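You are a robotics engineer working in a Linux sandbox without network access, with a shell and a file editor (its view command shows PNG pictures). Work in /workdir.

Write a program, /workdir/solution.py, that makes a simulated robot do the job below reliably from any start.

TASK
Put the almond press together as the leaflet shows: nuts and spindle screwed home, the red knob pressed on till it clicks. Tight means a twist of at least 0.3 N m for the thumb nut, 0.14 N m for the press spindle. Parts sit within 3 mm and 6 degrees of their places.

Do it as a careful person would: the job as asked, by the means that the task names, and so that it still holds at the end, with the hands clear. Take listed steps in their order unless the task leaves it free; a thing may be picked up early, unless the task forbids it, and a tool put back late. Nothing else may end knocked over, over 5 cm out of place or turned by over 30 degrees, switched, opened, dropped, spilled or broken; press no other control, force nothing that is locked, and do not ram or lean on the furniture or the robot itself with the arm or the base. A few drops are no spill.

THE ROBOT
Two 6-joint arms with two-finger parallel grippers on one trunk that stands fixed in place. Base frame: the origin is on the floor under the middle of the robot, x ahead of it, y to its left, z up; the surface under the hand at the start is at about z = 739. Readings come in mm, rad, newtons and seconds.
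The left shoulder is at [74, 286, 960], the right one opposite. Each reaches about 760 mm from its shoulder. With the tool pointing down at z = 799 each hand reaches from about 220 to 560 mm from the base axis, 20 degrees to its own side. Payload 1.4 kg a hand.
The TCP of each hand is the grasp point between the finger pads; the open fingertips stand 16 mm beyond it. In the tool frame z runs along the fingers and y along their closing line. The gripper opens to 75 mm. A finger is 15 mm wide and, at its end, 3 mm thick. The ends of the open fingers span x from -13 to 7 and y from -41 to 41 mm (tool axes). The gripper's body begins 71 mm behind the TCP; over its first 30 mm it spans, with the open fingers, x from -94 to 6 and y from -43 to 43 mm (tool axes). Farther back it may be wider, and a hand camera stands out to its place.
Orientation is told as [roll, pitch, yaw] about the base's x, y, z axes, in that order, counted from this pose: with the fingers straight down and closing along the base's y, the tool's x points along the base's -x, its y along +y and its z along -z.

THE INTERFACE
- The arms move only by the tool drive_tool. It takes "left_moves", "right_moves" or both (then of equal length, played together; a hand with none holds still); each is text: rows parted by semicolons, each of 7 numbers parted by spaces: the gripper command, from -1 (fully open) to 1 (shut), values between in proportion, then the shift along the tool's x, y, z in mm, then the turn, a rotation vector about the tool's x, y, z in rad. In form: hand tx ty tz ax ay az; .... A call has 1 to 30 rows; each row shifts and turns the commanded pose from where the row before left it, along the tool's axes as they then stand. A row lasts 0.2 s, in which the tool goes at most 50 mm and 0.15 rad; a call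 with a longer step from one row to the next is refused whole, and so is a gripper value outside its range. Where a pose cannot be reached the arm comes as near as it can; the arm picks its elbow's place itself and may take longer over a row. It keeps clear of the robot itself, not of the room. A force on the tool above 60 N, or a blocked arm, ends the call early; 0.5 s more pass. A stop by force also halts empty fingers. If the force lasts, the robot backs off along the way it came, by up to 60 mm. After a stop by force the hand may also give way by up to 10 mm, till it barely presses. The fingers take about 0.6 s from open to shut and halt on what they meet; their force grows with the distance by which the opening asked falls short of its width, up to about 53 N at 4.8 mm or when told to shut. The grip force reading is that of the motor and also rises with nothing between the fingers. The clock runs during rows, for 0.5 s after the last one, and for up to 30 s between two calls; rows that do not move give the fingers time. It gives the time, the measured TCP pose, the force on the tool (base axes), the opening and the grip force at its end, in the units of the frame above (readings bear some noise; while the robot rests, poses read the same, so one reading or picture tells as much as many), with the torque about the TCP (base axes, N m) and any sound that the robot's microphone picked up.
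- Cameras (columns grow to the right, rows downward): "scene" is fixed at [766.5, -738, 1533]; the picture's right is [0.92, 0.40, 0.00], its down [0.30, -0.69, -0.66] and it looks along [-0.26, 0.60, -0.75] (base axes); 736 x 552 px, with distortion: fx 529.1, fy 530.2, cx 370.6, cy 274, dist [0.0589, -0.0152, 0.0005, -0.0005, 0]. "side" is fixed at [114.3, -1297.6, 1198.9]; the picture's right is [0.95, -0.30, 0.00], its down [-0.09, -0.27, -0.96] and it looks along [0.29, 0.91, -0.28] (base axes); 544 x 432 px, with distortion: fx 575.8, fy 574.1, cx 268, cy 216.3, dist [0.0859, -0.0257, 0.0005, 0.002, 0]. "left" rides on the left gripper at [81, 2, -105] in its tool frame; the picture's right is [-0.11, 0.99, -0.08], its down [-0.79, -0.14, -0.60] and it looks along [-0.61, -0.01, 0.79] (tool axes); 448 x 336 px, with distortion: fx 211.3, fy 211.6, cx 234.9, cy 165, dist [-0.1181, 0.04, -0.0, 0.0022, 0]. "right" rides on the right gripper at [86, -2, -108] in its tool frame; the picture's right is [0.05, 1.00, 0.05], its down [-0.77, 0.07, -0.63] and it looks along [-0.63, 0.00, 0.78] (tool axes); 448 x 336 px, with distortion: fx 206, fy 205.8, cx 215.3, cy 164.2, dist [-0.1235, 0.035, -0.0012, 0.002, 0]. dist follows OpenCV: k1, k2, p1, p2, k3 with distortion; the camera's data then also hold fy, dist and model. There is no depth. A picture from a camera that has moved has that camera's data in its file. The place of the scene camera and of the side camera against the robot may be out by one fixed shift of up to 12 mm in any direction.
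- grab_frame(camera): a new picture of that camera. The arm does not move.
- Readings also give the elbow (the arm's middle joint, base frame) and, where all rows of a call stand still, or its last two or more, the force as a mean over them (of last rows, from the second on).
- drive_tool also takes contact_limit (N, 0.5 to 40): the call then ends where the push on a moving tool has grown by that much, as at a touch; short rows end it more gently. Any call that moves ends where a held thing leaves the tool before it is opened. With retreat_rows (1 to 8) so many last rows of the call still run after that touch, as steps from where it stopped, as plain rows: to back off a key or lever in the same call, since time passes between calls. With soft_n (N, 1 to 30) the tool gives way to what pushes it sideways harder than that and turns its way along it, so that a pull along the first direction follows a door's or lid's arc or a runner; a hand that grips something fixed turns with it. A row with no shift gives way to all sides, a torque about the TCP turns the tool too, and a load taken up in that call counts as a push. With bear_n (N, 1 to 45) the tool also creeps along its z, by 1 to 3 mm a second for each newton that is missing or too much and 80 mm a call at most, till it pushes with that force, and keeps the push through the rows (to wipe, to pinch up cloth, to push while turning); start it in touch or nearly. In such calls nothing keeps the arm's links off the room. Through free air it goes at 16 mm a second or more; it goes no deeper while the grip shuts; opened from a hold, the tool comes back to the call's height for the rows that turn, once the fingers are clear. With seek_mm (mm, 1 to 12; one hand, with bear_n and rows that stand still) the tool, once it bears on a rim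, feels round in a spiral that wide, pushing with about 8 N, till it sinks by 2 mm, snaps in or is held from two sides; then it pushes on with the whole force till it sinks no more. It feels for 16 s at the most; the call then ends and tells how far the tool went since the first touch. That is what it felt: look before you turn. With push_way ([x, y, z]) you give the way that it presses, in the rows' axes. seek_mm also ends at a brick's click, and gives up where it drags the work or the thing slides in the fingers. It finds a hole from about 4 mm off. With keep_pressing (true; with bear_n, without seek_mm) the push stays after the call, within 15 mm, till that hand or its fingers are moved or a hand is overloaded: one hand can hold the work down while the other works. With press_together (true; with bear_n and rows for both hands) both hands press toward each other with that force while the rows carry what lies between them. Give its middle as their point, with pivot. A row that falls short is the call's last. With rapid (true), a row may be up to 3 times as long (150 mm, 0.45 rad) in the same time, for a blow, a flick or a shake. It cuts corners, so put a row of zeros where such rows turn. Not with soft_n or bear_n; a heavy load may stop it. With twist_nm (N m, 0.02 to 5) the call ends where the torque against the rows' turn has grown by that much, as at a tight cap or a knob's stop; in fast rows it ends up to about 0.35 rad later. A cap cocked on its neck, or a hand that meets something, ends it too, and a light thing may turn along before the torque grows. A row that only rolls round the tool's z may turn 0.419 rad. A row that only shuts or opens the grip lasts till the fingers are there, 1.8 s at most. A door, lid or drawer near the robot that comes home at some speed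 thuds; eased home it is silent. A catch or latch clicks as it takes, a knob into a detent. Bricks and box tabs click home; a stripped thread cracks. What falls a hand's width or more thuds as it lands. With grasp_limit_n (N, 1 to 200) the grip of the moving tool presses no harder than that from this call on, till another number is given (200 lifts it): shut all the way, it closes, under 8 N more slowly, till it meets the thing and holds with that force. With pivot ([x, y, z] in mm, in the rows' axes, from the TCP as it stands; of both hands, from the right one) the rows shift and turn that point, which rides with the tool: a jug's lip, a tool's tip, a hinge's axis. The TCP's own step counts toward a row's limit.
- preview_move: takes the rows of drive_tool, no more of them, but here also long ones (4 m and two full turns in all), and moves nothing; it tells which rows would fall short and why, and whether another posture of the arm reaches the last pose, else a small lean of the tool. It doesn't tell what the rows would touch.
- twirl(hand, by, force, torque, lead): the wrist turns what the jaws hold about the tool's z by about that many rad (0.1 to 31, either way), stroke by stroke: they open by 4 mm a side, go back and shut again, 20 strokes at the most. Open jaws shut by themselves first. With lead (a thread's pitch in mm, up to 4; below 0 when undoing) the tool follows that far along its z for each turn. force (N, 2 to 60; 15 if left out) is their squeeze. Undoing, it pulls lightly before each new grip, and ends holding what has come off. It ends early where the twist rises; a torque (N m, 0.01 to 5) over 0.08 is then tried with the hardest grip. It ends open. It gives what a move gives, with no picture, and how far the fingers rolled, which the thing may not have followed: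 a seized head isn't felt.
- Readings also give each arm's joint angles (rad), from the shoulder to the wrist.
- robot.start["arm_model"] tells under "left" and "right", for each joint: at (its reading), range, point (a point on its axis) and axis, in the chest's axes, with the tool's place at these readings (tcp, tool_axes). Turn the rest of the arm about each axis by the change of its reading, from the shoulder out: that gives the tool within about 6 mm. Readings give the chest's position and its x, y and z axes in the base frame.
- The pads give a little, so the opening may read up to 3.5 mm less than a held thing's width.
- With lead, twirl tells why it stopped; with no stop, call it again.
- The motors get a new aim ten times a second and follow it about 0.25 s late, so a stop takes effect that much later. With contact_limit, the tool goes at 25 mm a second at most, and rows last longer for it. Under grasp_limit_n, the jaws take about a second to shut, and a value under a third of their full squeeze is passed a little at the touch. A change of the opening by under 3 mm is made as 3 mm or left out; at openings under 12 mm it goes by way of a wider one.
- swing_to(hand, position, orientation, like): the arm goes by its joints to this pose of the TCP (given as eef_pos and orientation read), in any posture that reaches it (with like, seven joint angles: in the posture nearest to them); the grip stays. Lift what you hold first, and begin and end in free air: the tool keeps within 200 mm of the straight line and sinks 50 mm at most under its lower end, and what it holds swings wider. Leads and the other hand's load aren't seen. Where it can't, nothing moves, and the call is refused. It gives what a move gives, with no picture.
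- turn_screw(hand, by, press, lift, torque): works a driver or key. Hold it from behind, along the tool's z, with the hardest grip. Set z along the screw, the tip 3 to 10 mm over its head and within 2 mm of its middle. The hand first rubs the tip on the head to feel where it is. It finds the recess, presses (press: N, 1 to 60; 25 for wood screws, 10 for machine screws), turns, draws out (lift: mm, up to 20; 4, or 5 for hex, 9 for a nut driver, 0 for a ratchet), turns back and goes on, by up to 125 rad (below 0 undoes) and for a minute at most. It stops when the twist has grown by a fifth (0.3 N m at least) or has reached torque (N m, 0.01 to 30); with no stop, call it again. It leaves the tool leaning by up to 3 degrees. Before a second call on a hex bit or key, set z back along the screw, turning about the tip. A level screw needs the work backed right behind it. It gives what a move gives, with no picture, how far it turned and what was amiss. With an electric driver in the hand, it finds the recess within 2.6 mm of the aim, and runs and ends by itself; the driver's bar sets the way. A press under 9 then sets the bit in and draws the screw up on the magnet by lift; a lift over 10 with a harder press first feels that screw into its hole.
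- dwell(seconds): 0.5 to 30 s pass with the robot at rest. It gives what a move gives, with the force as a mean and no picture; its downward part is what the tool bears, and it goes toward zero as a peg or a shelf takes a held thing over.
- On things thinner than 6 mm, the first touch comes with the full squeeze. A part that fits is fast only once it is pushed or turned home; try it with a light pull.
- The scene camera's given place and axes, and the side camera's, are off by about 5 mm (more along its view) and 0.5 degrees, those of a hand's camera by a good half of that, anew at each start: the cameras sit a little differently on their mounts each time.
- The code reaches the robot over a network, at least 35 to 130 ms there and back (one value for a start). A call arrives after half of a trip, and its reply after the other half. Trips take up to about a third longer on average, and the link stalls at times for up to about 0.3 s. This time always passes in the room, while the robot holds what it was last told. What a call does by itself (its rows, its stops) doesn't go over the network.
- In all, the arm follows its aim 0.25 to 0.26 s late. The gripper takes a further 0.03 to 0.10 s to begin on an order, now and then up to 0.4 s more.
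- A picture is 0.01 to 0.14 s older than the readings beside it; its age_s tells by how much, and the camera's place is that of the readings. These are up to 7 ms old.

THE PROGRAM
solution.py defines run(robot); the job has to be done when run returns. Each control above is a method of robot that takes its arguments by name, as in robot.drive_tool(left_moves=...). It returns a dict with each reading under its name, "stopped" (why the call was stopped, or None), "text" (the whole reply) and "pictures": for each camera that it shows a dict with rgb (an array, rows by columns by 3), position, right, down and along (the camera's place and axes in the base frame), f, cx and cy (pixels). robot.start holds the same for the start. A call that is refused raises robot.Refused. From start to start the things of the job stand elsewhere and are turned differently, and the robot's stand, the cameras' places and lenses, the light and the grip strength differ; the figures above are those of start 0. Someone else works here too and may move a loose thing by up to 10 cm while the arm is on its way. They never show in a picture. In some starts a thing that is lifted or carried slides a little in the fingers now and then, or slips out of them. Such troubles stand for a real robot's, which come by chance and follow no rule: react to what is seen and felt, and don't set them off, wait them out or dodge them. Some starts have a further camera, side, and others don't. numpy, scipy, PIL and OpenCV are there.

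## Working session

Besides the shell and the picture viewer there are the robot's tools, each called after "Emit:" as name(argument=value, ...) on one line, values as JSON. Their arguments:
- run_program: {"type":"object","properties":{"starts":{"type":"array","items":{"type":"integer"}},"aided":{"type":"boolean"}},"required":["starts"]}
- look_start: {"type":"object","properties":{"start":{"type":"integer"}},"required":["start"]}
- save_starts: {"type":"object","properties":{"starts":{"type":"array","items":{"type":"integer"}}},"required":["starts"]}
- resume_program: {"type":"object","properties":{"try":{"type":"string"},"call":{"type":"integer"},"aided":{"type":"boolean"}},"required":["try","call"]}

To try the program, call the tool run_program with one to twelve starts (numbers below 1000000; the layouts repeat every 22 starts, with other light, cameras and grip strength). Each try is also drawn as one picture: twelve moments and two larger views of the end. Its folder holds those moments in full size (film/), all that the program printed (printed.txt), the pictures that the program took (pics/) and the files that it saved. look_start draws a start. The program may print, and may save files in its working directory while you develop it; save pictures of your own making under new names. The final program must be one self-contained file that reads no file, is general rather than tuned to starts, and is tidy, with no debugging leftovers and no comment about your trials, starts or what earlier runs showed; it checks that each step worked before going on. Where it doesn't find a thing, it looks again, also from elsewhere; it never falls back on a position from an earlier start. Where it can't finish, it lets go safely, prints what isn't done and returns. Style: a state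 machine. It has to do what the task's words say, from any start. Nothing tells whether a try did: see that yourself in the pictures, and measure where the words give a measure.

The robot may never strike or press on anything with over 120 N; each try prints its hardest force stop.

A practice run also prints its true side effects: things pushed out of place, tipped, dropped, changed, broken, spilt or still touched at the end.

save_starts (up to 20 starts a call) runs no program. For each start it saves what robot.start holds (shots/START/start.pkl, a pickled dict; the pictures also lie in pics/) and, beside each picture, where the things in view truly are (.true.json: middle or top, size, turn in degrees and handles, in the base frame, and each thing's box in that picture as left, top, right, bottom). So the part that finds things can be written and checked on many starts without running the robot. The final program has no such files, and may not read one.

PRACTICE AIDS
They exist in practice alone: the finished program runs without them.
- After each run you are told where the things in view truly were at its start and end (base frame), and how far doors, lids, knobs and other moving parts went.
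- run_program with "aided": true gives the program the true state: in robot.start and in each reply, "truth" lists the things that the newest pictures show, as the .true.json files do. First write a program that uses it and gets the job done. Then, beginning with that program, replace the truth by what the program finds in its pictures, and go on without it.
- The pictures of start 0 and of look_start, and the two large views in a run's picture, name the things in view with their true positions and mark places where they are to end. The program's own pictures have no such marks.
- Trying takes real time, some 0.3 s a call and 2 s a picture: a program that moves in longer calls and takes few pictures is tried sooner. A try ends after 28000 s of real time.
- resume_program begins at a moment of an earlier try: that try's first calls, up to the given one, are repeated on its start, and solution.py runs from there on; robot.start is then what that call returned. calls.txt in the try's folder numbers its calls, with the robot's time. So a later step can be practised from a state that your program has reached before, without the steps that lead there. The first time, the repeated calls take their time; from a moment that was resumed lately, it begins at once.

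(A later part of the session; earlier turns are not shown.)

```bash
cd /workdir && cat src/90_job.py src/82_raking.py; cat dev/l.sh
```

```text
# ---------------------------------------------------------------- the job

# The leaflet's steps: the part, what it goes on, its place there, and how deep it goes in or over.
STEPS = [
    ("cup", "base", (0, RING_Y, SHELF_Z + 1.3), 3), ("strainer", "cup", (0, 0, 21.5), 14),
    ("pan", "base", (0, AXIS_Y, BLOCK_Z + 1.2), 7), ("sieve", "pan", (0, 0, 4.5), 12), ("basket", "pan", (0, 0, 8), 8),
    ("ram", "basket", (0, 0, 0.5), 57), ("cap", "ram", (0, 0, 57), 8),
    *[("tube", "base", (x, AXIS_Y, BLOCK_Z + 1), 127.5) for x in (-ROD_X, ROD_X)], ("yoke", "base", (0, AXIS_Y, 172.7), 26.3),
    *[("nut", "base", (x, AXIS_Y, 193), 6) for x in (-ROD_X, ROD_X)],
    ("spindle", "yoke", (0, 0, -10.3), 30), ("knob", "spindle", (0, 0, 70.3), 9.3)]
PATIENCE = 70  # states that may pass without a step being ticked off


class Job:
    """The state machine. Each state is a method that does its step, checks it and returns the next state."""

    def __init__(self, robot):
        self.world = world = World(robot)
        self.seats = [Seat(world, *step) for step in STEPS]
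        self.state, self.patience = self.look_round, PATIENCE
        self.site = self.thing = self.plan = self.stopover = self.trouble = None
        self.cameras, self.failures = [], 0

    def step(self):
        self.patience -= 1
        try:
            self.state = self.state() if self.patience > 0 else self.stand_back()
        except Trouble as trouble:
            self.state, self.trouble = self.recover, trouble

    def part(self):
        """The part for the leaflet's next step."""
        return next(thing for thing in self.world.all(self.seats[0].kind) if thing.seat in (None, self.seats[0]))

    def look_round(self):
        world = self.world
        for arm in world.arms.values():
            arm.take_over()
        for stray in (0.0, 0.3, 0.3):
            survey(world, stray)
            if world.known() == world.things:
                break
        for thing in (world.the("base"), self.part()):
            if not thing.found:
                self.trouble = f"the {thing.kind} is not to be seen"
                return self.stand_back
        return self.make_room

    def make_room(self):
        """Clears the base's way to where the hands can work on it."""
        world, base = self.world, self.world.the("base")
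        if not (base.found and self.part().found):
            return self.look_round
        self.site, in_way = choose_site(world)
        for self.thing in in_way:
            relay = plan_relay(world, Grips(world, self.thing), self.site)
            if relay:
                self.plan, self.stopover = relay
                return self.take
        if in_way:
            raise Trouble("the base's way cannot be cleared")
        return self.draw_base if norm(self.site[:3, 3] - base.at) > 0 else self.choose

    def draw_base(self):
        self.thing = self.world.the("base")
        drag(self.world, self.site)
        return self.make_room

    def choose(self):
        """Decides how the next part gets to its seat: at once, by a stopover, or after something has been shifted."""
        world, seat, self.thing = self.world, self.seats[0], self.part()
        ways = Grips(world, self.thing)
        self.plan, self.stopover = ways.plan(ways.fitting(seat)), None
        if self.plan:
            return self.take
        relay = plan_relay(world, ways, self.site, seat)
        neighbour = None if ways.plan() else hindrance(world, self.thing)
        if neighbour:
            relay = plan_relay(world, Grips(world, neighbour), self.site)
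        if not relay:
            self.plan = best_pull(world, ways)
            return self.pull
        self.thing, (self.plan, self.stopover) = neighbour or self.thing, relay
        return self.take

    def pull(self):
        draw_in(self.world, self.thing, self.plan)
        return self.make_room

    def take(self):
        make_way(self.plan.arm)
        self.failures = 0
        if not pick(self.plan, self.thing):
            return self.make_room
        return self.fit if self.stopover is None else self.put_aside

    def put_aside(self):
        arm = self.plan.arm
        set_down(arm, spare_places(arm) if self.failures else self.stopover @ grips(self.thing)[1])
        return self.make_room

    def fit(self):
        base = self.world.the("base")
        if not still_there(self.world, "scene", base):
            search(self.world, base)
        fitting = Fitting(self.plan.arm, self.seats[0])
        fitting.approach()
        fitting.enter()
        fitting.lower()
        fitting.release()
        self.cameras = fitting.cameras
        return self.check

    def check(self):
        """Sees whether the part sits right. One that is ajar is taken up again."""
        thing, cameras, self.cameras = self.thing, self.cameras, []
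        if not inspect(self.world, thing, cameras):
            thing.seat = None
            return self.locate
        if not thing.seat.holds(thing):
            return self.make_room
        return self.screw if thing.kind in THREADED else self.press if thing.kind == "knob" else self.tick_off

    def screw(self):
        screwing = Screwing(self.world, self.thing)
        thread, strokes = screwing.thread, screwing.thread.travel / screwing.advance
        screwing.come()
        for count in range(int(1.5 * strokes) + 4):
            if screwing.left() > (0.3 if count < strokes - 1 else 1.5) and count < 1.5 * strokes:
                screwing.stroke()
            elif screwing.tighten() > thread.tight + 0.06 and screwing.left() < 2.5:
                withdraw(screwing.arm, 35)
                return self.tick_off
        raise Trouble(f"the {self.thing.kind} does not get tight")

    def press(self):
        if not press_on(self.world, self.thing):
            raise Trouble("the knob has not clicked")
        return self.tick_off

    def tick_off(self):
        self.seats.pop(0)
        self.world.heard, self.patience, self.thing = "", PATIENCE, None
        return self.glance_round if self.seats else self.stand_back

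    def glance_round(self):
        glance(self.world)
        return self.make_room

    def recover(self):
        """Gets the hands into free air. A part that is still held gets a second try, and then a new grip."""
        self.failures += 1
        for arm in self.world.arms.values():
            back_off(arm)
        if any(arm.held for arm in self.world.arms.values()):
            return self.fit if self.stopover is None and self.failures < 2 else self.put_aside
        return self.make_room if not self.thing else self.check if self.thing.seat else self.locate

    def locate(self):
        """Finds a thing that may have got anywhere, its own seat included."""
        thing, seat = self.thing, self.seats[0]
        if thing is self.part() and thing.parent is self.world.table and norm((thing.at - seat.pose()[:3, 3])[:2]) < 15:
            seat.take(thing)
            return self.check
        search(self.world, thing)
        return self.make_room

    def stand_back(self):
        for arm in self.world.arms.values():
            with contextlib.suppress(Trouble):
                if arm.held:
                    set_down(arm, spare_places(arm))
            with contextlib.suppress(Trouble):
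                back_off(arm)
                make_way(self.world.other(arm))
        if self.seats:
            print(f"Not fitted: {', '.join(seat.kind for seat in self.seats)}. Last trouble: {self.trouble}.")


def run(robot):
    job = Job(robot)
    while job.state:
        job.step()
# ---------------------------------------------------------------- drawing in what lies too far off to grip

# Where a fingertip may be laid on a part: the ends of a line in the part's axes, how high its top is above them,
# and by how much (rad) it turns when pulled a mm across that line there.
BACKS = {"yoke": ([(-85, 0, 0), (85, 0, 0)], 12.5, [-0.004, 0.004]), "spindle": ([(0, 0, 14), (0, 0, 40)], 4, [0.01, 0.007]),
         **{kind: (np.zeros((2, 3)), top, [0, 0]) for kind, top in
            (("knob", 14.5), ("cap", 12.5), ("nut", 15.5), ("sieve", 19.8), ("strainer", 15))}}
FINGERTIP = np.array([0.5, 0.0, 14.0])
BEARING_DOWN = 4.0  # N

Pull = collections.namedtuple("Pull", "cost arm tool way outcome")


def pulls(arm, thing, count):
    """Random pulls at a thing: the tool's first pose, its way and the thing's last pose."""
    world, outward = arm.world, bearing(thing.at - SHOULDER[arm.side])
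    draw = functools.partial(world.rng.uniform, size=count)
    ends, top, rates = BACKS[thing.kind]
    (first, last), shares = apply(thing.T, world.size * np.array(ends)), draw(0, 1)
    spots, bearings = first + shares[:, None] * (last - first) + world.size * top * UP, draw(-PI, PI)
    if thing.kind == "spindle":
        spots += 8 * heading(outward)
        bearings = bearing(last - first) + PI * (bearings > 0) + draw(-0.15, 0.15)
    ways = draw(30, 110)[:, None] * rz(bearings)[:, :, 0]
    turns = rz(np.interp(shares, [0, 1], rates) * np.cross(unit(last - first), ways)[:, 2])
    R = hand_axes(outward + draw(-0.4, 0.4), draw(0.2, 1.05), np.sign(draw(-1, 1)) * draw(1.3, 1.6))
    return pose(R, spots - R @ FINGERTIP), ways, pose(turns, spots + ways) @ pose(p=-spots) @ thing.T


def remoteness(thing, places):
    """How far out a wrist has to go for a thing at some poses. For a long thing the hand can lean only along it."""
    middles = apply(places, [[0, 0, 62.5 * (thing.kind == "spindle")]])[:, 0]
    outward = np.array([(middles - shoulder) * [1, 1, 0] for shoulder in SHOULDER.values()])
    along = places[:, :3, 0] if thing.kind == "yoke" else unit(outward)
    return (norm(outward) - 150 * abs((unit(outward) * along).sum(-1))).min(0)


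def plan_pulls(arm, thing):
    """The pulls that an arm can make with nothing in its way."""
    body, space = Body(SHAPES[thing.kind], thing.T, arm.world.size), Space(arm, but=[thing], alone=True)
    tools, ways, outcomes = pulls(arm, thing, 12000)
    q = arm.solve(np.array([pose(p=way) @ tools for way in (5 * UP, ways / 2, ways, 30 * UP)]))
    far, (far_now,) = (np.maximum(remoteness(thing, places), 440) for places in (outcomes, thing.T[None]))
    able = np.flatnonzero(roomy(arm, q).all(0) & (far <= far_now))[:800]
    if not len(able):
        return []
    middles, radii = arm.balls(q[:, able].reshape(-1, 6), 0.0)
    clear = np.minimum(space.gaps(middles, radii, table=False), (middles[..., 2] - radii)[:, radii > 9].min(1) - space.level)
    clear = clear.reshape(4, -1).min(0)
    fouls = (body.distance(np.vstack(middles[:len(able)])).reshape(-1, len(radii)) < radii).any(1)
    skin = thing.body(np.eye(4)).skin()
    now, then = apply(thing.T, skin)[None], apply(outcomes[able], skin)
    room = [space.gaps(points, np.zeros(len(skin)), table=False) for points in (now, (now + then) / 2, then)]
    costs = 0.03 * far[able] + 30 / np.clip(clear, 1, 25) + 60 / np.maximum(room[2], 1) + 1 / q[0, able, 2]
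    free = ~fouls & (clear > 7) & (np.minimum(room[1], room[2]) > min(room[0][0] - 1, 15))
    return [Pull(cost, arm, tools[i], ways[i], outcomes[i]) for cost, i in zip(costs[free], able[free])]


def best_pull(world, ways):
    """Of the pulls at a thing, the one after which it is most easily gripped."""
    thing = ways.thing
    plans = sorted((plan for arm in world.arms.values() if thing.kind in BACKS for plan in plan_pulls(arm, thing)),
                   key=lambda plan: plan.cost)
    if not plans:
        raise Trouble(f"the {thing.kind} is out of reach")
    plans = plans[:5] + plans[5::1 + len(plans) // 20]
    efforts = ways.efforts(np.array([plan.outcome for plan in plans])[:, None] @ ways.turns, 35).min((0, 2, 3))
    return plans[(np.minimum(efforts, 5) + [plan.cost for plan in plans]).argmin()]


def draw_in(world, thing, plan):
    """Lays the shut fingertips on a thing and slides it to a handier place."""
    arm, planned = plan.arm, thing.T
    make_way(arm)
    arm.asked = WIDE_OPEN
    travel(arm, arm.solve(shift(z=30) @ plan.tool))
    if still_there(world, arm.side, thing):
        T, outcome = (thing.T @ inv(planned) @ T for T in (plan.tool, plan.outcome))
        wrench = np.array([*BEARING_DOWN * (0.4 * unit(plan.way) - UP), 0, 0, 0])
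        arm.shut(HARDEST)
        arm.move(shift(z=8) @ T, speed=25.0, within=3.0)
        arm.follow(arm.line(T, 8.0), wrench=wrench * [0, 0, 1, 0, 0, 0])
        arm.follow(arm.through([pose(p=share * plan.way) @ T for share in eased(28)]), wrench=wrench)
        withdraw(arm, 35)
        thing.put(world.table, outcome, np.zeros(6))
    search(world, thing)
#!/bin/bash
# l.sh RUN [from-call] [to-call]: compact log
awk -v a=${2:-0} -v b=${3:-99999} '($1+0>=a && $1+0<=b) || /Trouble|Error/' /workdir/runs/$1*/dev.log | grep -v '^ *File\|^ *[~^]\|< measure.*cup\|track\|== choose\|SQ \|< move\|choose_site\|== make_room\|look_at' | sed -E 's/ M \[[^]]*\]//; s/ at \[[^]]*\]//; s/ yaw [-0-9.]+\/[-0-9]+//; s/ +/ /g; s/\[ /[/g; s/cpu [0-9]+//; s/, .size.*//' | cut -c1-170
```

```bash
cd /workdir && cat src/70_gripping.py src/75_handling.py
```

```text
# ---------------------------------------------------------------- choosing grips

# How each part is held: the height of the fingertips on it, its width there, the room to leave beside each
# finger, the squeeze (N), its weight (N), and into how many like positions it can be turned.
Hold = collections.namedtuple("Hold", "tip width room squeeze weight turns")
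HOLDS = {
    "cup": Hold(20, 51, 9, 25, 0.3, 36), "strainer": Hold(13, 54.6, 9, 30, 0.2, 36), "pan": Hold(7, 3, 9, 200, 0.8, 1),
    "sieve": Hold(6.5, 9, 9, 200, 0.4, 36), "basket": Hold(38, 3, 9, 200, 0.6, 36), "ram": Hold(48, 22.8, 8, 200, 0.4, 36),
    "cap": Hold(2.5, 31.2, 8, 200, 0.1, 36), "tube": Hold(56, 19, 9, 200, 0.4, 36), "yoke": Hold(2.5, 30.6, 8, 200, 1.0, 2),
    "nut": Hold(4, 28, 8, 200, 0.2, 36), "spindle": Hold(57, 26.2, 8, 200, 0.5, 36), "knob": Hold(3, 54.6, 9, 200, 0.2, 36)}
HEAD_HEIGHT = 14.0  # of the spindle, between the flats of its head
BITE = np.array([0.5, 0.0, 9.0])  # the middle of the pads' ends, in tool axes
TILTS = np.radians([-25, -12, 0, 10, 20, 28, 35, 41, 46, 50, 55, 62, 70])

Plan = collections.namedtuple("Plan", "cost arm grip")


def gape(kind):
    return min(HOLDS[kind].width + 2 * HOLDS[kind].room, WIDE_OPEN)


def headroom(thing):
    """How far above its grip the hand comes in and lifts off."""
    return 60.0 if thing.kind == "tube" else 35.0 + (thing.seat.depth if thing.seat else 0)


def spins(count):
    return pose(rz(np.arange(count) * 2 * PI / count))


def grip_pose(tip, toward, tilt):
    """The tool's pose with the pads over the point `tip`, and their lowest corner level with it."""
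    R = hand_axes(toward, tilt)
    return pose(R, tip + UP * (5.7 * math.cos(tilt) + 8 * abs(math.sin(tilt))) - R @ BITE)


def grips(thing):
    """Tool poses in a thing's frame that hold it, and the turns of the thing that leave them as good."""
    size, hold = thing.scale.value[0], HOLDS[thing.kind]
    if thing.kind == "spindle" and lean(thing.T) > 1:
        level = thing.T[:3, :3].T @ rz(bearing(thing.T[:3, 2]))
        axes = [level @ hand_axes(toward, tilt) for toward in (0, PI) for tilt in np.radians(np.arange(-32, 47, 6))]
        round_head = [pose(R, -R @ (BITE - 2 * UP)) for R in axes]
        on_its_flats = [pose(level) @ grip_pose(size * 6.5 * UP - 1.5 * heading(toward), toward, tilt)
                        for toward in (-1.75, -PI / 2, -1.4, 1.4, PI / 2, 1.75) for tilt in np.radians([35, 42, 48, 52, 55])]
        return shift(z=size * 62.5) @ np.array(round_head + on_its_flats), spins(1)
    if thing.kind == "pan":
        places = [(47, a + b, s) for a in (0, PI / 2, PI) for b in (-0.35, -0.17, 0, 0.17, 0.35) for s in (-1, 1)]
    elif thing.kind in ("basket", "yoke"):
        places = [(36.3 * (thing.kind == "basket"), PI / 2, s) for s in (-1, 1)]
    else:
        places = [(0, 0, 0)]
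    poses = [grip_pose(size * (r * heading(a) + hold.tip * UP), a + s * PI / 2, tilt) for r, a, s in places for tilt in TILTS]
    return np.array(poses), spins(hold.turns if hold.turns > 2 else 1)


def effort(space, poses, rise, opening):
    """How awkward it is to come straight down on each of some tool poses from `rise` mm above; inf if it can't be."""
    arm, shape = space.arm, poses.shape[:-2]
    poses = poses.reshape(-1, 4, 4)
    q = arm.solve(np.array([shift(z=share * rise) @ poses for share in (0, 0.4, 1)]))
    cost, able = np.full(len(poses), np.inf), np.flatnonzero(roomy(arm, q).all(0))
    if len(able):
        q = q[:, able]
        middles, radii = arm.balls(q.reshape(-1, 6), opening)
        radii = radii + np.minimum(0.06 * norm(middles[0] - poses[able[0], :3, 3]) - 1.5, 4)
        gaps = space.gaps(middles, radii, table=False).reshape(3, -1).min(0)
        floor = (middles[:len(able), :, 2] - radii)[:, radii > 9].min(-1) - space.level
        slant = np.arccos(-poses[able, 2, 2].clip(-1, 1))
        strain = (0.5 * q[0, :, 4] ** 2 + 0.15 * q[0, :, 5] ** 2 + np.maximum(1 - q[..., 2].min(0), 0) ** 2 * 3
                  + (slant - 0.15) ** 2 + 2 / (1 + np.maximum(gaps, 0) / 2))
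        cost[able] = np.where((gaps > -0.5) & (floor > 0), strain, np.inf)
    return cost.reshape(shape)


class Grips:
    """The ways to hold a thing, and the effort of taking it so with either arm where it now lies."""

    def __init__(self, world, thing, without=()):
        self.thing, self.arms, self.without = thing, list(world.arms.values()), [thing, *without]
        poses, self.turns = grips(thing)
        hand = np.vstack([HAND_BALLS, *([*apply(arm.camera.value, [0, 0, -12]), 19] for arm in self.arms)])
        self.poses = np.array([T for T in poses
                               if (thing.body(np.eye(4)).distance(apply(T, hand[:, :3])) > hand[:, 3] + 4).all()])
        self.taking = self.efforts(thing.T @ self.turns, headroom(thing))

    def efforts(self, places, rise, extra=(), narrower=0.0):
        """By arm, by pose of the thing and by grip."""
        return np.array([effort(Space(arm, but=self.without, extra=extra, alone=True), places[..., None, :, :] @ self.poses,
                                rise, gape(self.thing.kind) - narrower) for arm in self.arms])

    def fitting(self, seat):
        """The effort of taking the thing into a seat, by arm and by grip."""
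        places = seat.pose() @ spins(HOLDS[self.thing.kind].turns)
        steep = (places[:, None] @ self.poses)[..., 2, 2] < -0.45
        return np.where(steep, self.efforts(places, seat.depth + 14, narrower=6), np.inf).min(1)

    def plan(self, later=0.0):
        """The easiest way to take the thing, counting the efforts that follow. None if there is none."""
        costs = self.taking.min(1) + later
        arm, grip = np.unravel_index(costs.argmin(), costs.shape)
        if costs.min() < np.inf:
            return Plan(costs.min(), self.arms[arm], self.turns[self.taking[arm, :, grip].argmin()] @ self.poses[grip])
        return None


def hindrance(world, thing):
    """The loose part that most keeps the hands from a thing, or None."""
    loose = [other for other in world.known() if other.kind in HOLDS and not other.seat and other is not thing]
    plan = Grips(world, thing, without=loose).plan()
    if not plan:
        return None
    (middles,), radii = plan.arm.balls(plan.arm.solve(thing.T @ plan.grip)[None], gape(thing.kind))
    gaps = {other: (other.body().distance(middles) - radii).min() for other in loose}
    return min((other for other in loose if gaps[other] < 10), key=gaps.get, default=None)


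def handiest(arm, targets, rise):
    """Of some poses for the held thing, the one that the arm takes it to most easily."""
    efforts = effort(Space(arm, alone=True), targets @ inv(arm.held.value), rise, arm.opening + 8)
    if efforts.min() == np.inf:
        raise Trouble(f"the {arm.held.kind} cannot be set down as it is held")
    return efforts.argmin()
# ---------------------------------------------------------------- picking up and setting down

class Seat:
    """Where a part belongs: a place on its host, and how deep it goes in or over from the top."""

    def __init__(self, world, kind, host, place, depth):
        self.base, self.host = world.the("base"), world.the(host)
        self.kind, self.place, self.nominal_depth = kind, place, depth

    @property
    def depth(self):
        return self.nominal_depth * self.host.scale.value[0]

    def pose(self, height=0.0):
        return pose(self.base.T[:3, :3], self.host.point(*self.place)[:3, 3] + height * UP)

    def nearest(self, thing):
        """Of the like poses that a part can have here, the one nearest to its own."""
        return min(self.pose() @ spins(HOLDS[self.kind].turns), key=lambda T: norm(gap(T, thing.T)[3:]))

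    def take(self, thing):
        """Notes that a part has been left here, and may have sunk the rest of its way."""
        T = self.nearest(thing)
        x, y, height = thing.at - T[:3, 3]
        thing.seat = self
        thing.put(self.base, shift(x / 2, y / 2, np.clip(height / 3, 0, 5)) @ T,
                  flat(1.2 + math.hypot(x, y) / 3, 0.03, np.clip(height / 3, 1.5, 5), 0.025))

    def holds(self, thing):
        """Whether a part sits right. One that has sunk into a deep seat is centred by it, whatever it seems."""
        miss = gap(self.nearest(thing), thing.T)
        return norm(miss[:2]) < min(self.depth, 8) and miss[2] < 3 and norm(miss[3:5]) < 0.09 and abs(miss[5]) < 0.09


def grasp(arm, T, rise, width, squeeze):
    """Comes straight down on a tool pose and shuts the jaws on something of about this width."""
    above = shift(z=rise) @ T
    arm.follow(arm.line(above, 40.0), settle=3)
    arm.move(T, speed=30.0, within=1.5)
    arm.shut(squeeze)
    if not max(width - 5, 0.4) < arm.opening < width + 4.5:
        raise Trouble(f"the jaws shut to {arm.opening:.1f} mm, not to {width:.0f}")


def pick(plan, thing):
    """Takes a thing up after a close look. False, with nothing touched, if the plan no longer suits."""
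    arm, hold, rise = plan.arm, HOLDS[thing.kind], headroom(thing)
    world, planned = arm.world, thing.T @ plan.grip
    arm.asked = WIDE_OPEN
    travel(arm, arm.solve(shift(z=rise) @ planned))
    if not still_there(world, arm.side, thing):
        search(world, thing)
        return False
    T = thing.T @ plan.grip
    if norm(gap(planned, T) * [1, 1, 0.5, 0, 0, 60]) > 8 or np.isnan(arm.solve(np.array([T, shift(z=rise) @ T]))).any():
        return False
    arm.asked = gape(thing.kind)
    grasp(arm, T, rise - 8, (HEAD_HEIGHT if abs(plan.grip[2, 1]) > 0.7 else hold.width) * world.size, hold.squeeze)
    bite, ideal = pose(p=BITE), inv(plan.grip)
    slid = gap(bite, inv(arm.T) @ T @ bite) * [1, 0, 1, 0, 1, 0]
    thing.put(arm, arm.T @ nudge(bite, slid) @ inv(bite) @ ideal, np.zeros(6))
    thing.loosen(thing.play(BITE, [1.2, 0.4, 1.0, 0.012, 0.025, 0.02] if hold.width > 5 else [1.2, 0.8, 1, 0.05, 0.04, 0.1]))
    arm.held, arm.load, thing.seat = thing, hold.weight, None
    arm.follow(arm.line(shift(z=rise) @ T, 35.0))
    return True


def let_go(arm):
    """Opens the jaws round the held thing and draws the hand off upward."""
    kind, arm.held, arm.load = arm.held.kind, None, 0.0
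    arm.open(gape(kind) - 4)
    withdraw(arm, 60.0 if kind == "tube" else 35.0)


def back_off(arm):
    """Lifts the hand off whatever it is at, with the jaws opened unless they still hold a part."""
    if arm.held and (arm.slipped or arm.opening < 0.3):
        arm.held.put(arm.world.table, arm.held.T, np.zeros(6))
        arm.held, arm.load = None, 0.0
    arm.take_over()
    if not arm.held and arm.asked < 10:
        arm.open(arm.opening + 16)
    for _ in range(5):
        if Space(arm).clearance(arm.q[None])[0] < 12:
            withdraw(arm, 35)


def withdraw(arm, rise):
    """Lifts the hand straight up, as far as the arm goes."""
    path = arm.solve(np.array([shift(z=share * rise) @ arm.T for share in eased(2 + int(rise / 8))]))
    path = path[~np.isnan(path[:, 0])]
    if len(path):
        arm.follow(path, touching=True)


def carry(arm, target):
    """Takes the held thing to a pose in free air, and sees how it sits in the jaws by now."""
    thing, world = arm.held, arm.world
    travel(arm, arm.through([target @ inv(thing.value)])[0])
    picture = world.picture(arm.side)
    world.anchor(picture, but=[thing])
    world.track(picture, thing, [thing.play(BITE, k * np.array([1, 0.1, 1, 0.01, 0.03, 0.005])) for k in (0.5, 4)])


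def set_down(arm, targets):
    """Sets the held thing on the table at one of some poses."""
    thing, world = arm.held, arm.world
    target = inv(world.table.T) @ targets[handiest(arm, targets, 30)]
    carry(arm, shift(z=30) @ world.table.T @ target)
    target = world.table.T @ target
    arm.move(shift(z=6) @ target @ inv(thing.value), speed=30.0)
    arm.follow(arm.line(shift(z=-3) @ target @ inv(thing.value), 10.0), touching=True)
    thing.put(world.table, pose(target[:3, :3], [*thing.at[:2], target[2, 3]]), flat(1.2, 0.015))
    let_go(arm)
    if not still_there(world, arm.side, thing):
        search(world, thing)


class Fitting:
    """Brings the held part into its seat, watched by both hands' cameras and the fixed one."""

    def __init__(self, arm, seat):
        self.arm, self.world, self.thing, self.seat = arm, arm.world, arm.held, seat
        turns = spins(HOLDS[seat.kind].turns)
        self.turn = turns[handiest(arm, seat.pose() @ turns, seat.depth + 14)]
        self.cameras = [arm.side, "scene"]

    def tool(self, height, aside=(0, 0)):
        """The tool pose that has the part so high above its seat."""
        return shift(*aside) @ self.seat.pose(height) @ self.turn @ inv(self.thing.value)

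    def height(self):
        return self.thing.at[2] - self.seat.pose()[2, 3]

    def watch(self):
        parts = [thing for thing in self.world.known() if thing.seat or thing.kind == "base" or thing is self.thing]
        return measure(self.world, self.cameras, parts)[self.thing]

    def approach(self):
        arm, helper = self.arm, self.world.other(self.arm)
        carry(arm, self.seat.pose(self.seat.depth + 14) @ self.turn)
        if look_at(helper, self.thing.at, [self.thing, self.seat.host], unlike=arm.camera.T[:3, 3]):
            self.cameras.append(helper.side)
        self.watch()

    def line_up(self, aside):
        """Sets the wrist so that a dip of the shoulder alone leads the part into the seat's mouth."""
        arm = self.arm
        for attempt in range(6):
            mouth = arm.pinpoint(self.tool(self.seat.depth, aside), self.thing.value[:3, 3])
            if attempt == 5 or norm((mouth - arm.q)[3:] * [250, 180, 80]) < 0.45:
                return mouth
            arm.turn_joints(np.concatenate([arm.q[:3], mouth[3:]]), 2, settle=4)

    def dip(self, mouth, depth):
        goal, reach = self.arm.q, self.arm.reach(self.thing.at) - 20
        goal[1] = mouth[1] + depth / reach
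        self.arm.turn_joints(goal, 2 + int(abs(goal[1] - self.arm.q[1]) * reach / 1.6), touching=True)

    def enter(self):
        """Pecks at the mouth, looking anew each time and trying ever further round it, till the part goes in."""
        arm, thing, depth = self.arm, self.thing, self.seat.depth
        for attempt in range(12):
            aside = 0.9 * math.sqrt(max(attempt - 1, 0)) * heading(2.4 * attempt)[:2]
            arm.move(self.tool(depth + 4.5, aside), speed=20.0, within=2.0)
            self.watch()
            self.dip(self.line_up(aside), min(depth + 3, 8))
            if self.height() < max(depth - 4, 1.8):
                return
            thing.loosen(thing.play(BITE, [0.5, 0.1, 0.5, 0.01, 0.02, 0.003]))
            withdraw(arm, 5)
        raise Trouble(f"the {thing.kind} does not go in")

    def lower(self):
        """Takes the part down to the bottom of its seat, with a small circling where it sticks."""
        arm = self.arm
        arm.follow(arm.line(self.tool(-3), 18.0), touching=True)
        for radius in (2, 3.5, 5):
            if self.height() < 2.5:
                return
            circle = [self.tool(max(self.height() - 8, -3), radius * heading(a)[:2]) for a in np.linspace(0, 2 * PI, 12)]
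            arm.follow(arm.through([arm.T, *circle]), touching=True)
            arm.follow(arm.line(self.tool(-3), 18.0), touching=True)

    def release(self):
        self.seat.take(self.thing)
        let_go(self.arm)


def watch_press(world, cameras):
    """Measures the press as it stands, which a hand may have pushed a little."""
    base = world.the("base")
    base.loosen(flat(1.0, 0.012))
    return measure(world, cameras, [base, *(thing for thing in world.known() if thing.seat)])


def inspect(world, thing, cameras):
    """Measures a part at its seat, and again from new places unless it plainly sits right. False if it isn't there."""
    if cameras and watch_press(world, cameras)[thing] >= 0.5 and thing.seat.holds(thing):
        return True
    near, far = sorted(world.arms.values(), key=lambda arm: arm.reach(thing.at))
    make_way(near)
    look_at(near, thing.at, [thing])
    look_at(far, thing.at, [thing], unlike=near.camera.T[:3, 3])
    thing.loosen(flat(2.0, 0.05, 2.5, 0.05))
    return watch_press(world, [near.side, far.side, "scene"])[thing] >= 0.4
```

```bash
cd /workdir && ls runs | tail -12; for r in 026_start91 026_start107 026_start95 026_start104; do echo "#### $r"; grep -n "TROUBLE\|tighten\|press_on\|snap" runs/$r*/dev.log | cut -c1-200 | head -24; done
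```

```text
023_start98
023_start99
024_start94
024_start96
025_start104
025_start107
025_start91
025_start95
026_start104
026_start107
026_start91
026_start95
#### 026_start91
500: 723  1541 < tighten 0.56 left 0.1 true [929.0, 945.0] yaw -167.0 tilt 0 base [365.0, 145.0] -143.0
555: 838  1824 < tighten 0.52 left 0.3 true [929.0, 945.0] yaw -65.0 tilt 0 base [365.0, 145.0] -143.0
598: 954  2066 < tighten 0.59 left 0.3 true [897.0, 974.0] yaw -180.0 tilt 0 base [365.0, 144.0] -143.0
630: 995  2141  [drive_tool] heard: snap
631: 997  2144 < press_on (True, 'true [964.0, 979.0] yaw 28.0 tilt 0 base [365.0, 144.0] -143.0')
#### 026_start107
66:  99   216 > recover TROUBLE the left arm stopped: stopped in row 4 (left hand): the held thing left the tool; the commanded pose is now the measured one
433: 640  1331 < tighten 0.52 left 0.0 true [926.0, 942.0] yaw -122.0 tilt 0 base [363.0, 395.0] -127.0
444: 647  1351 > recover TROUBLE the right arm is held back
520: 809  1742 < tighten 0.56 left 1.3 true [926.0, 942.0] yaw -107.0 tilt 0 base [363.0, 395.0] -127.0
610: 956  2112 < tighten 0.32 left -0.2 true [894.0, 972.0] yaw -44.0 tilt 0 base [363.0, 395.0] -127.0
642: 998  2190  [drive_tool] heard: snap
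643:1000  2194 < press_on (True, 'true [962.0, 977.0] yaw -148.0 tilt 0 base [363.0, 395.0] -127.0')
#### 026_start95
139: 190   380 > recover TROUBLE the right arm stopped: out of reach
153: 208   429 > recover TROUBLE the right arm stopped: out of reach
156: 213   435 > recover TROUBLE the right arm stopped: out of reach
162: 223   449 > recover TROUBLE the left arm stopped: out of reach
176: 237   489 > recover TROUBLE the right arm stopped: out of reach
179: 242   496 > recover TROUBLE the right arm stopped: out of reach
183: 248   506 > recover TROUBLE swing_to was refused: it found no way there; nothing moved
186: 248   506 > recover TROUBLE swing_to was refused: it found no way there; nothing moved
189: 248   506 > recover TROUBLE swing_to was refused: it found no way there; nothing moved
192: 248   506 > recover TROUBLE swing_to was refused: it found no way there; nothing moved
195: 248   506 > recover TROUBLE swing_to was refused: it found no way there; nothing moved
198: 248   506 > recover TROUBLE swing_to was refused: it found no way there; nothing moved
201: 248   506 > recover TROUBLE swing_to was refused: it found no way there; nothing moved
204: 248   506 > recover TROUBLE swing_to was refused: it found no way there; nothing moved
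207: 248   506 > recover TROUBLE swing_to was refused: it found no way there; nothing moved
210: 248   506 > recover TROUBLE swing_to was refused: it found no way there; nothing moved
213: 248   506 > recover TROUBLE swing_to was refused: it found no way there; nothing moved
216: 248   506 > recover TROUBLE swing_to was refused: it found no way there; nothing moved
219: 248   506 > recover TROUBLE swing_to was refused: it found no way there; nothing moved
222: 248   506 > recover TROUBLE swing_to was refused: it found no way there; nothing moved
225: 248   506 > recover TROUBLE swing_to was refused: it found no way there; nothing moved
228: 248   506 > recover TROUBLE swing_to was refused: it found no way there; nothing moved
231: 248   506 > recover TROUBLE swing_to was refused: it found no way there; nothing moved
234: 248   506 > recover TROUBLE swing_to was refused: it found no way there; nothing moved
#### 026_start104
99: 149   333 > recover TROUBLE the right arm stopped: stopped in row 9 (right hand): the held thing left the tool; the commanded pose is now the measured one
117: 173   391 > recover TROUBLE the right arm stopped: stopped in row 11 (right hand): the held thing left the tool; the commanded pose is now the measured one
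150: 258   592 > recover TROUBLE the left arm is held back
169: 337   768 > recover TROUBLE the right arm is held back
177: 363   824 > recover TROUBLE the right arm is held back
185: 390   880 > recover TROUBLE the right arm is held back
204: 460  1044 > recover TROUBLE the right arm is held back
214: 468  1059 > recover TROUBLE there is no place for the base within reach
228: 494  1115 > recover TROUBLE there is no place for the base within reach
251: 571  1295 > recover TROUBLE the left arm is held back
274: 647  1466 > recover TROUBLE the left arm is held back
282: 658  1485 > recover TROUBLE the left arm is held back
290: 669  1504 > recover TROUBLE the left arm is held back
298: 680  1524 > recover TROUBLE the left arm is held back
306: 691  1543 > recover TROUBLE the left arm is held back
314: 702  1562 > recover TROUBLE the left arm is held back
322: 717  1589 > recover TROUBLE the left arm is held back
330: 728  1611 > recover TROUBLE the left arm is held back
345: 768  1691 > recover TROUBLE the left arm is held back
353: 783  1717 > recover TROUBLE the left arm is held back
361: 794  1738 > recover TROUBLE the left arm is held back
```

```bash
cd /workdir && sed -n 120,186p runs/026_start95/dev.log | cut -c1-220; cat dev/hooks.py | head -120
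```

```text
 171   345  < measure base 0.85 cup 0.00 strainer 1.00 pan 0.95
 171   345 < watch off [-3.1  1.5] h 17.4 F [-4.4  7.4  0.2] M [0.13, 0.08, -0.12] pan at [ 374. -148.  834.] lean 1.5 | relerr [-0.3  0.1 -0.4] tilt 2 yaw -147.0/-147
 172   347 < move [ 0.9  0.   1.2 -0.3  0.   0.3]
 175   347  < measure base 0.83 cup 0.00 strainer 0.87 pan 0.92
 175   347 < watch off [-0.3  0. ] h 10.9 F [-0.9  0.3  3. ] M [0.09, 0.08, 0.04] pan at [ 377. -149.  828.] lean 0.2 | relerr [ 0.4  0.9 -0.4] tilt 0 yaw -147.0/-148
 176   350 < line_up off [ 1.1 -1.2] h 12.9 F [ 0.1 -0.9 -1.3] M [0.14, 0.11, -0.08]
 177   353 < dip off [-0.8  1.8] h 0.6 F [-2.1  1.9  1.7] M [0.07, -0.01, -0.03]
 178   354 < lower off [ 1.2 -0.9] h 0.4 F [0.4 0.  3. ] M [0.15, 0.04, -0.01]
 181   359 == check pan (ck 181) cpu 41
 184   359  < measure base 0.81 cup 0.00 strainer 0.89 pan 0.93
 184   359 < inspect (True, np.True_, 'miss', array([ 1.2, -1.4,  0.1, -0. ,  0.1,  0.1]), 'pan at [ 379. -151.  817.] lean 0.1 | relerr [-0.1  0.5 -0.3] tilt 0 yaw -147.0/-147')
 184   359 == tick_off pan (ck 181) cpu 41
 184   359 == glance_round  (ck 181) cpu 41
 185   359 == make_room  (ck 181) cpu 41
 185   359 < choose_site (array([ 358.7, -120. ]), [])
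 185   359 == choose  (ck 181) cpu 41
 185   359 == take sieve (ck 181) cpu 41
 189   379 [drive_tool] right hand out of reach, approached as far as the arm can: row 18 (row 18: the arm would meet the robot's body; short by 5.0 mm and 0.0 rad)
 190   380 == recover sieve (ck 190) cpu 42
 190   380 > recover TROUBLE the right arm stopped: out of reach
 197   392 == locate sieve (ck 197) cpu 42
 197   392 > search sieve
 201   408  < look_at (True, 'dist 405')
 203   411  < look_at (True, 'dist 416')
 204   411  < weed missing ['sieve'] wrong []
 204   411  < weed missing [] wrong []
 204   411 < search sieve at [231. 240. 742.] lean 0.0 | relerr [ 2.5 -0.2 -0.4] tilt 0 yaw -132.0/-0
 204   411 == make_room sieve (ck 203) cpu 44
 204   411 < choose_site (array([ 358.2, -120.3]), [])
 204   411 == choose sieve (ck 203) cpu 44
 204   411 == take sieve (ck 203) cpu 44
 207   428 [drive_tool] right hand out of reach, approached as far as the arm can: row 16 (row 16: the arm would meet the robot's body; short by 3.0 mm and 0.0 rad)
 208   429 == recover sieve (ck 208) cpu 44
 208   429 > recover TROUBLE the right arm stopped: out of reach
 212   434  [drive_tool] right hand out of reach, approached as far as the arm can: row 4 (row 4: the arm would meet the other arm; short by 4.0 mm and 0.0 rad)
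 213   435 == recover sieve (ck 213) cpu 44
 213   435 > recover TROUBLE the right arm stopped: out of reach
 219   445 == locate sieve (ck 219) cpu 45
 219   445 > search sieve
 220   447  [drive_tool] right hand out of reach, approached as far as the arm can: row 1 (row 1: the arm would meet the other arm; short by 31.0 mm and 0.052 rad)
 222   448  [drive_tool] left hand out of reach, approached as far as the arm can: row 3 (row 3: the arm would meet the other arm; short by 10.0 mm and 0.0 rad)
 223   449 == recover sieve (ck 223) cpu 45
 223   449 > recover TROUBLE the left arm stopped: out of reach
 227   454 == locate sieve (ck 227) cpu 45
 227   454 > search sieve
 231   467  < look_at (False, 'dist 406')
 232   472  < look_at (True, 'dist 407')
 233   472  < weed missing ['sieve'] wrong []
 233   472  < weed missing [] wrong []
 233   472 < search sieve at [230. 240. 742.] lean 0.0 | relerr [ 2.3  0.7 -0.4] tilt 0 yaw -132.0/-0
 233   472 == make_room sieve (ck 232) cpu 47
 233   472 < choose_site (array([ 358. , -120.4]), [])
 233   472 == choose sieve (ck 232) cpu 47
 233   472 == take sieve (ck 232) cpu 47
 236   488 [drive_tool] right hand out of reach, approached as far as the arm can: row 16 (row 16: the arm would meet the robot's body; short by 4.0 mm and 0.0 rad)
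 237   489 == recover sieve (ck 237) cpu 47
 237   489 > recover TROUBLE the right arm stopped: out of reach
 241   495  [drive_tool] right hand out of reach, approached as far as the arm can: row 5 (row 5: the arm would meet the other arm; short by 5.0 mm and 0.0 rad)
 242   496 == recover sieve (ck 242) cpu 47
 242   496 > recover TROUBLE the right arm stopped: out of reach
 248   506  [drive_tool] right hand out of reach, approached as far as the arm can: row 3 (row 3: the arm would meet the other arm; short by 4.0 mm and 0.0 rad)
 248   506  REFUSED swing_to it found no way there; nothing moved
 248   506 == recover sieve (ck 248) cpu 48
 248   506 > recover TROUBLE swing_to was refused: it found no way there; nothing moved
 248   506  REFUSED swing_to it found no way there; nothing moved
 248   506 == recover sieve (ck 248) cpu 48
 248   506 > recover TROUBLE swing_to was refused: it found no way there; nothing moved
def off(f): return 'off %s h %.1f %s'%((f.thing.at-f.seat.pose()[:3,3])[:2],f.height(),force(f.arm))
wrapf(G,'survey',lambda r,w,*a,**k:'size %.3f level %.1f '%(w.size,w.level)+tell(w.the('base')))
wrapf(G,'choose_site',lambda r,w:(r[0][:2,3],[t.kind for t in r[1]]))
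wrapf(G,'still_there',lambda r,w,c,t:(r,tell(t),'size %.3f level %.1f'%(w.size,w.level)))
wrapf(World,'track',lambda r,w,p,t,d:(t.kind,r and round(r,2)))
wrapf(G,'measure',lambda r,w,c,ts:' '.join('%s %.2f'%(t.kind,q) for t,q in r.items())+(' '+tell(ts[0]) if len(ts)==1 else ''))
wrapf(G,'grasp',lambda r,a,T,*x:'%s miss %s open %.1f tilt %.0f q %s %s'%(a.side,gap(a.T,T)[:3],a.opening,180-np.degrees(lean(T)),a.q,force(a)))
wrapf(Arm,'move',lambda r,a,T,**k:gap(a.T,T)*[1,1,1,57,57,57])
wrapf(G,'carry',lambda r,a,T:tell(a.held)+' q %s'%a.q)
wrapf(G,'search',lambda r,w,t:tell(t),lambda w,t:t.kind)
wrapf(G,'look_at',lambda r,a,p,*x,**k:(r,'dist %.0f'%norm(a.camera.T[:3,3]-p)))
wrapf(Fitting,'watch',lambda r,f:off(f)+' '+tell(f.thing,f.seat.host))
for n in ('line_up','dip','lower'): wrapf(Fitting,n,lambda r,f,*a:off(f))
def truez(t):
    x=true_of(t); b=true_of(D.w.the('base')); return 'true %s yaw %s tilt %s base %s %s'%(x['foot_top_z'],x['yaw'],x['tilt'],b['centre'][:2],b['yaw']) if x else ''
wrapf(Screwing,'stroke',lambda r,s,*a:'left %.1f %s'%(s.left(),truez(s.thing)))
TW=[]
_tw=Screwing.twist
def tw(s): TW.append('%.2f'%_tw(s)); return _tw(s)
Screwing.twist=tw
wrapf(Screwing,'tighten',lambda r,s:'%.2f left %.1f %s\n%d '%(r,s.left(),truez(s.thing),D.n)+' '.join(TW.pop(0) for _ in list(TW)))
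wrapf(G,'press_on',lambda r,w,t:(r,truez(t)))
def refresh(job):
    for a in job.world.arms.values(): a.__dict__.setdefault('push',np.zeros(6))
    job.seats=[Seat(job.world,k,h,p,d) for k,h,p,d in STEPS][len(STEPS)-len(job.seats):]
def stop_at(job): return False
wrapf(G,'inspect',lambda r,w,t,c:(r,t.seat.holds(t),'miss',gap(t.seat.nearest(t),t.T)*[1,1,1,57,57,57],tell(t,t.seat.host)))
wrapf(G,'draw_in',lambda r,w,t,p:'want %s'%p.outcome[:2,3],lambda w,t,p:'%s %s way %s tilt %.0f'%(tell(t),p.arm.side,p.way,180-np.degrees(lean(p.tool))))
wrapf(G,'set_down',lambda r,a,t:tell(D.job.thing))
wrapf(Job,'recover',None,lambda j:'TROUBLE %s'%j.trouble)
def _sceneq(j):
    w=j.world; p=w.picture('scene'); sv=w.belief.save(); q=w.anchor(p); w.belief.restore(sv)
    return 'SQ '+' '.join('%s:%.2f:%.0f'%(t.kind,v,norm((err(t)-err(w.the('base')))[:2])) for t,v in q.items() if not t.seat)
wrapf(G,'weed',lambda r,w,v:'missing %s wrong %s'%([t.kind for t in missing(w)],[t.kind for t in w.known() if norm(err(t)[:2])>25]))
```

```bash
cd /workdir && ls runs/026_start95 | grep -v "^ov" ; sed -n 180,260p runs/026_start95/calls.txt | cut -c1-160
```

```text
calls.txt
dev.log
film
film.png
log.pkl
pics
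printed.txt
solution.py
180 356.8 s swing_to
181 359.2 s drive_tool
182 359.6 s grab_frame
183 359.7 s grab_frame
184 359.8 s grab_frame
185 360.1 s grab_frame
186 367.1 s drive_tool
187 368.2 s drive_tool
188 374.9 s drive_tool
189 379.0 s drive_tool
190 379.8 s swing_to
191 380.8 s swing_to
192 381.6 s swing_to
193 383.9 s drive_tool
194 386.3 s drive_tool
195 388.8 s drive_tool
196 391.2 s drive_tool
197 392.5 s drive_tool
198 399.3 s drive_tool
199 402.9 s drive_tool
200 402.9 s grab_frame
201 408.0 s drive_tool
202 408.0 s grab_frame
203 410.7 s drive_tool
204 410.7 s grab_frame
205 417.6 s drive_tool
206 424.2 s drive_tool
207 428.0 s drive_tool
208 428.8 s swing_to
209 429.8 s swing_to
210 430.6 s swing_to
211 433.0 s drive_tool
212 434.3 s drive_tool
213 435.1 s swing_to
214 436.1 s swing_to
215 438.5 s drive_tool
216 439.3 s swing_to
217 441.6 s drive_tool
218 444.0 s drive_tool
219 445.3 s drive_tool
220 446.6 s drive_tool
221 447.3 s swing_to
222 448.5 s drive_tool
223 449.3 s swing_to
224 450.3 s swing_to
225 451.8 s drive_tool
226 453.2 s drive_tool
227 454.0 s swing_to
228 460.9 s drive_tool
229 464.8 s drive_tool
230 467.2 s drive_tool
231 467.2 s grab_frame
232 472.1 s drive_tool
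233 472.2 s grab_frame
234 478.1 s drive_tool
235 484.7 s drive_tool
236 488.4 s drive_tool
237 489.2 s swing_to
238 490.2 s swing_to
239 491.0 s swing_to
240 493.3 s drive_tool
241 494.9 s drive_tool
242 495.7 s swing_to
243 496.7 s swing_to
244 499.0 s drive_tool
245 499.8 s swing_to
246 502.2 s drive_tool
247 504.6 s drive_tool
248 505.8 s drive_tool
249 508.5 s grab_frame
250 508.6 s grab_frame
251 508.7 s grab_frame
```

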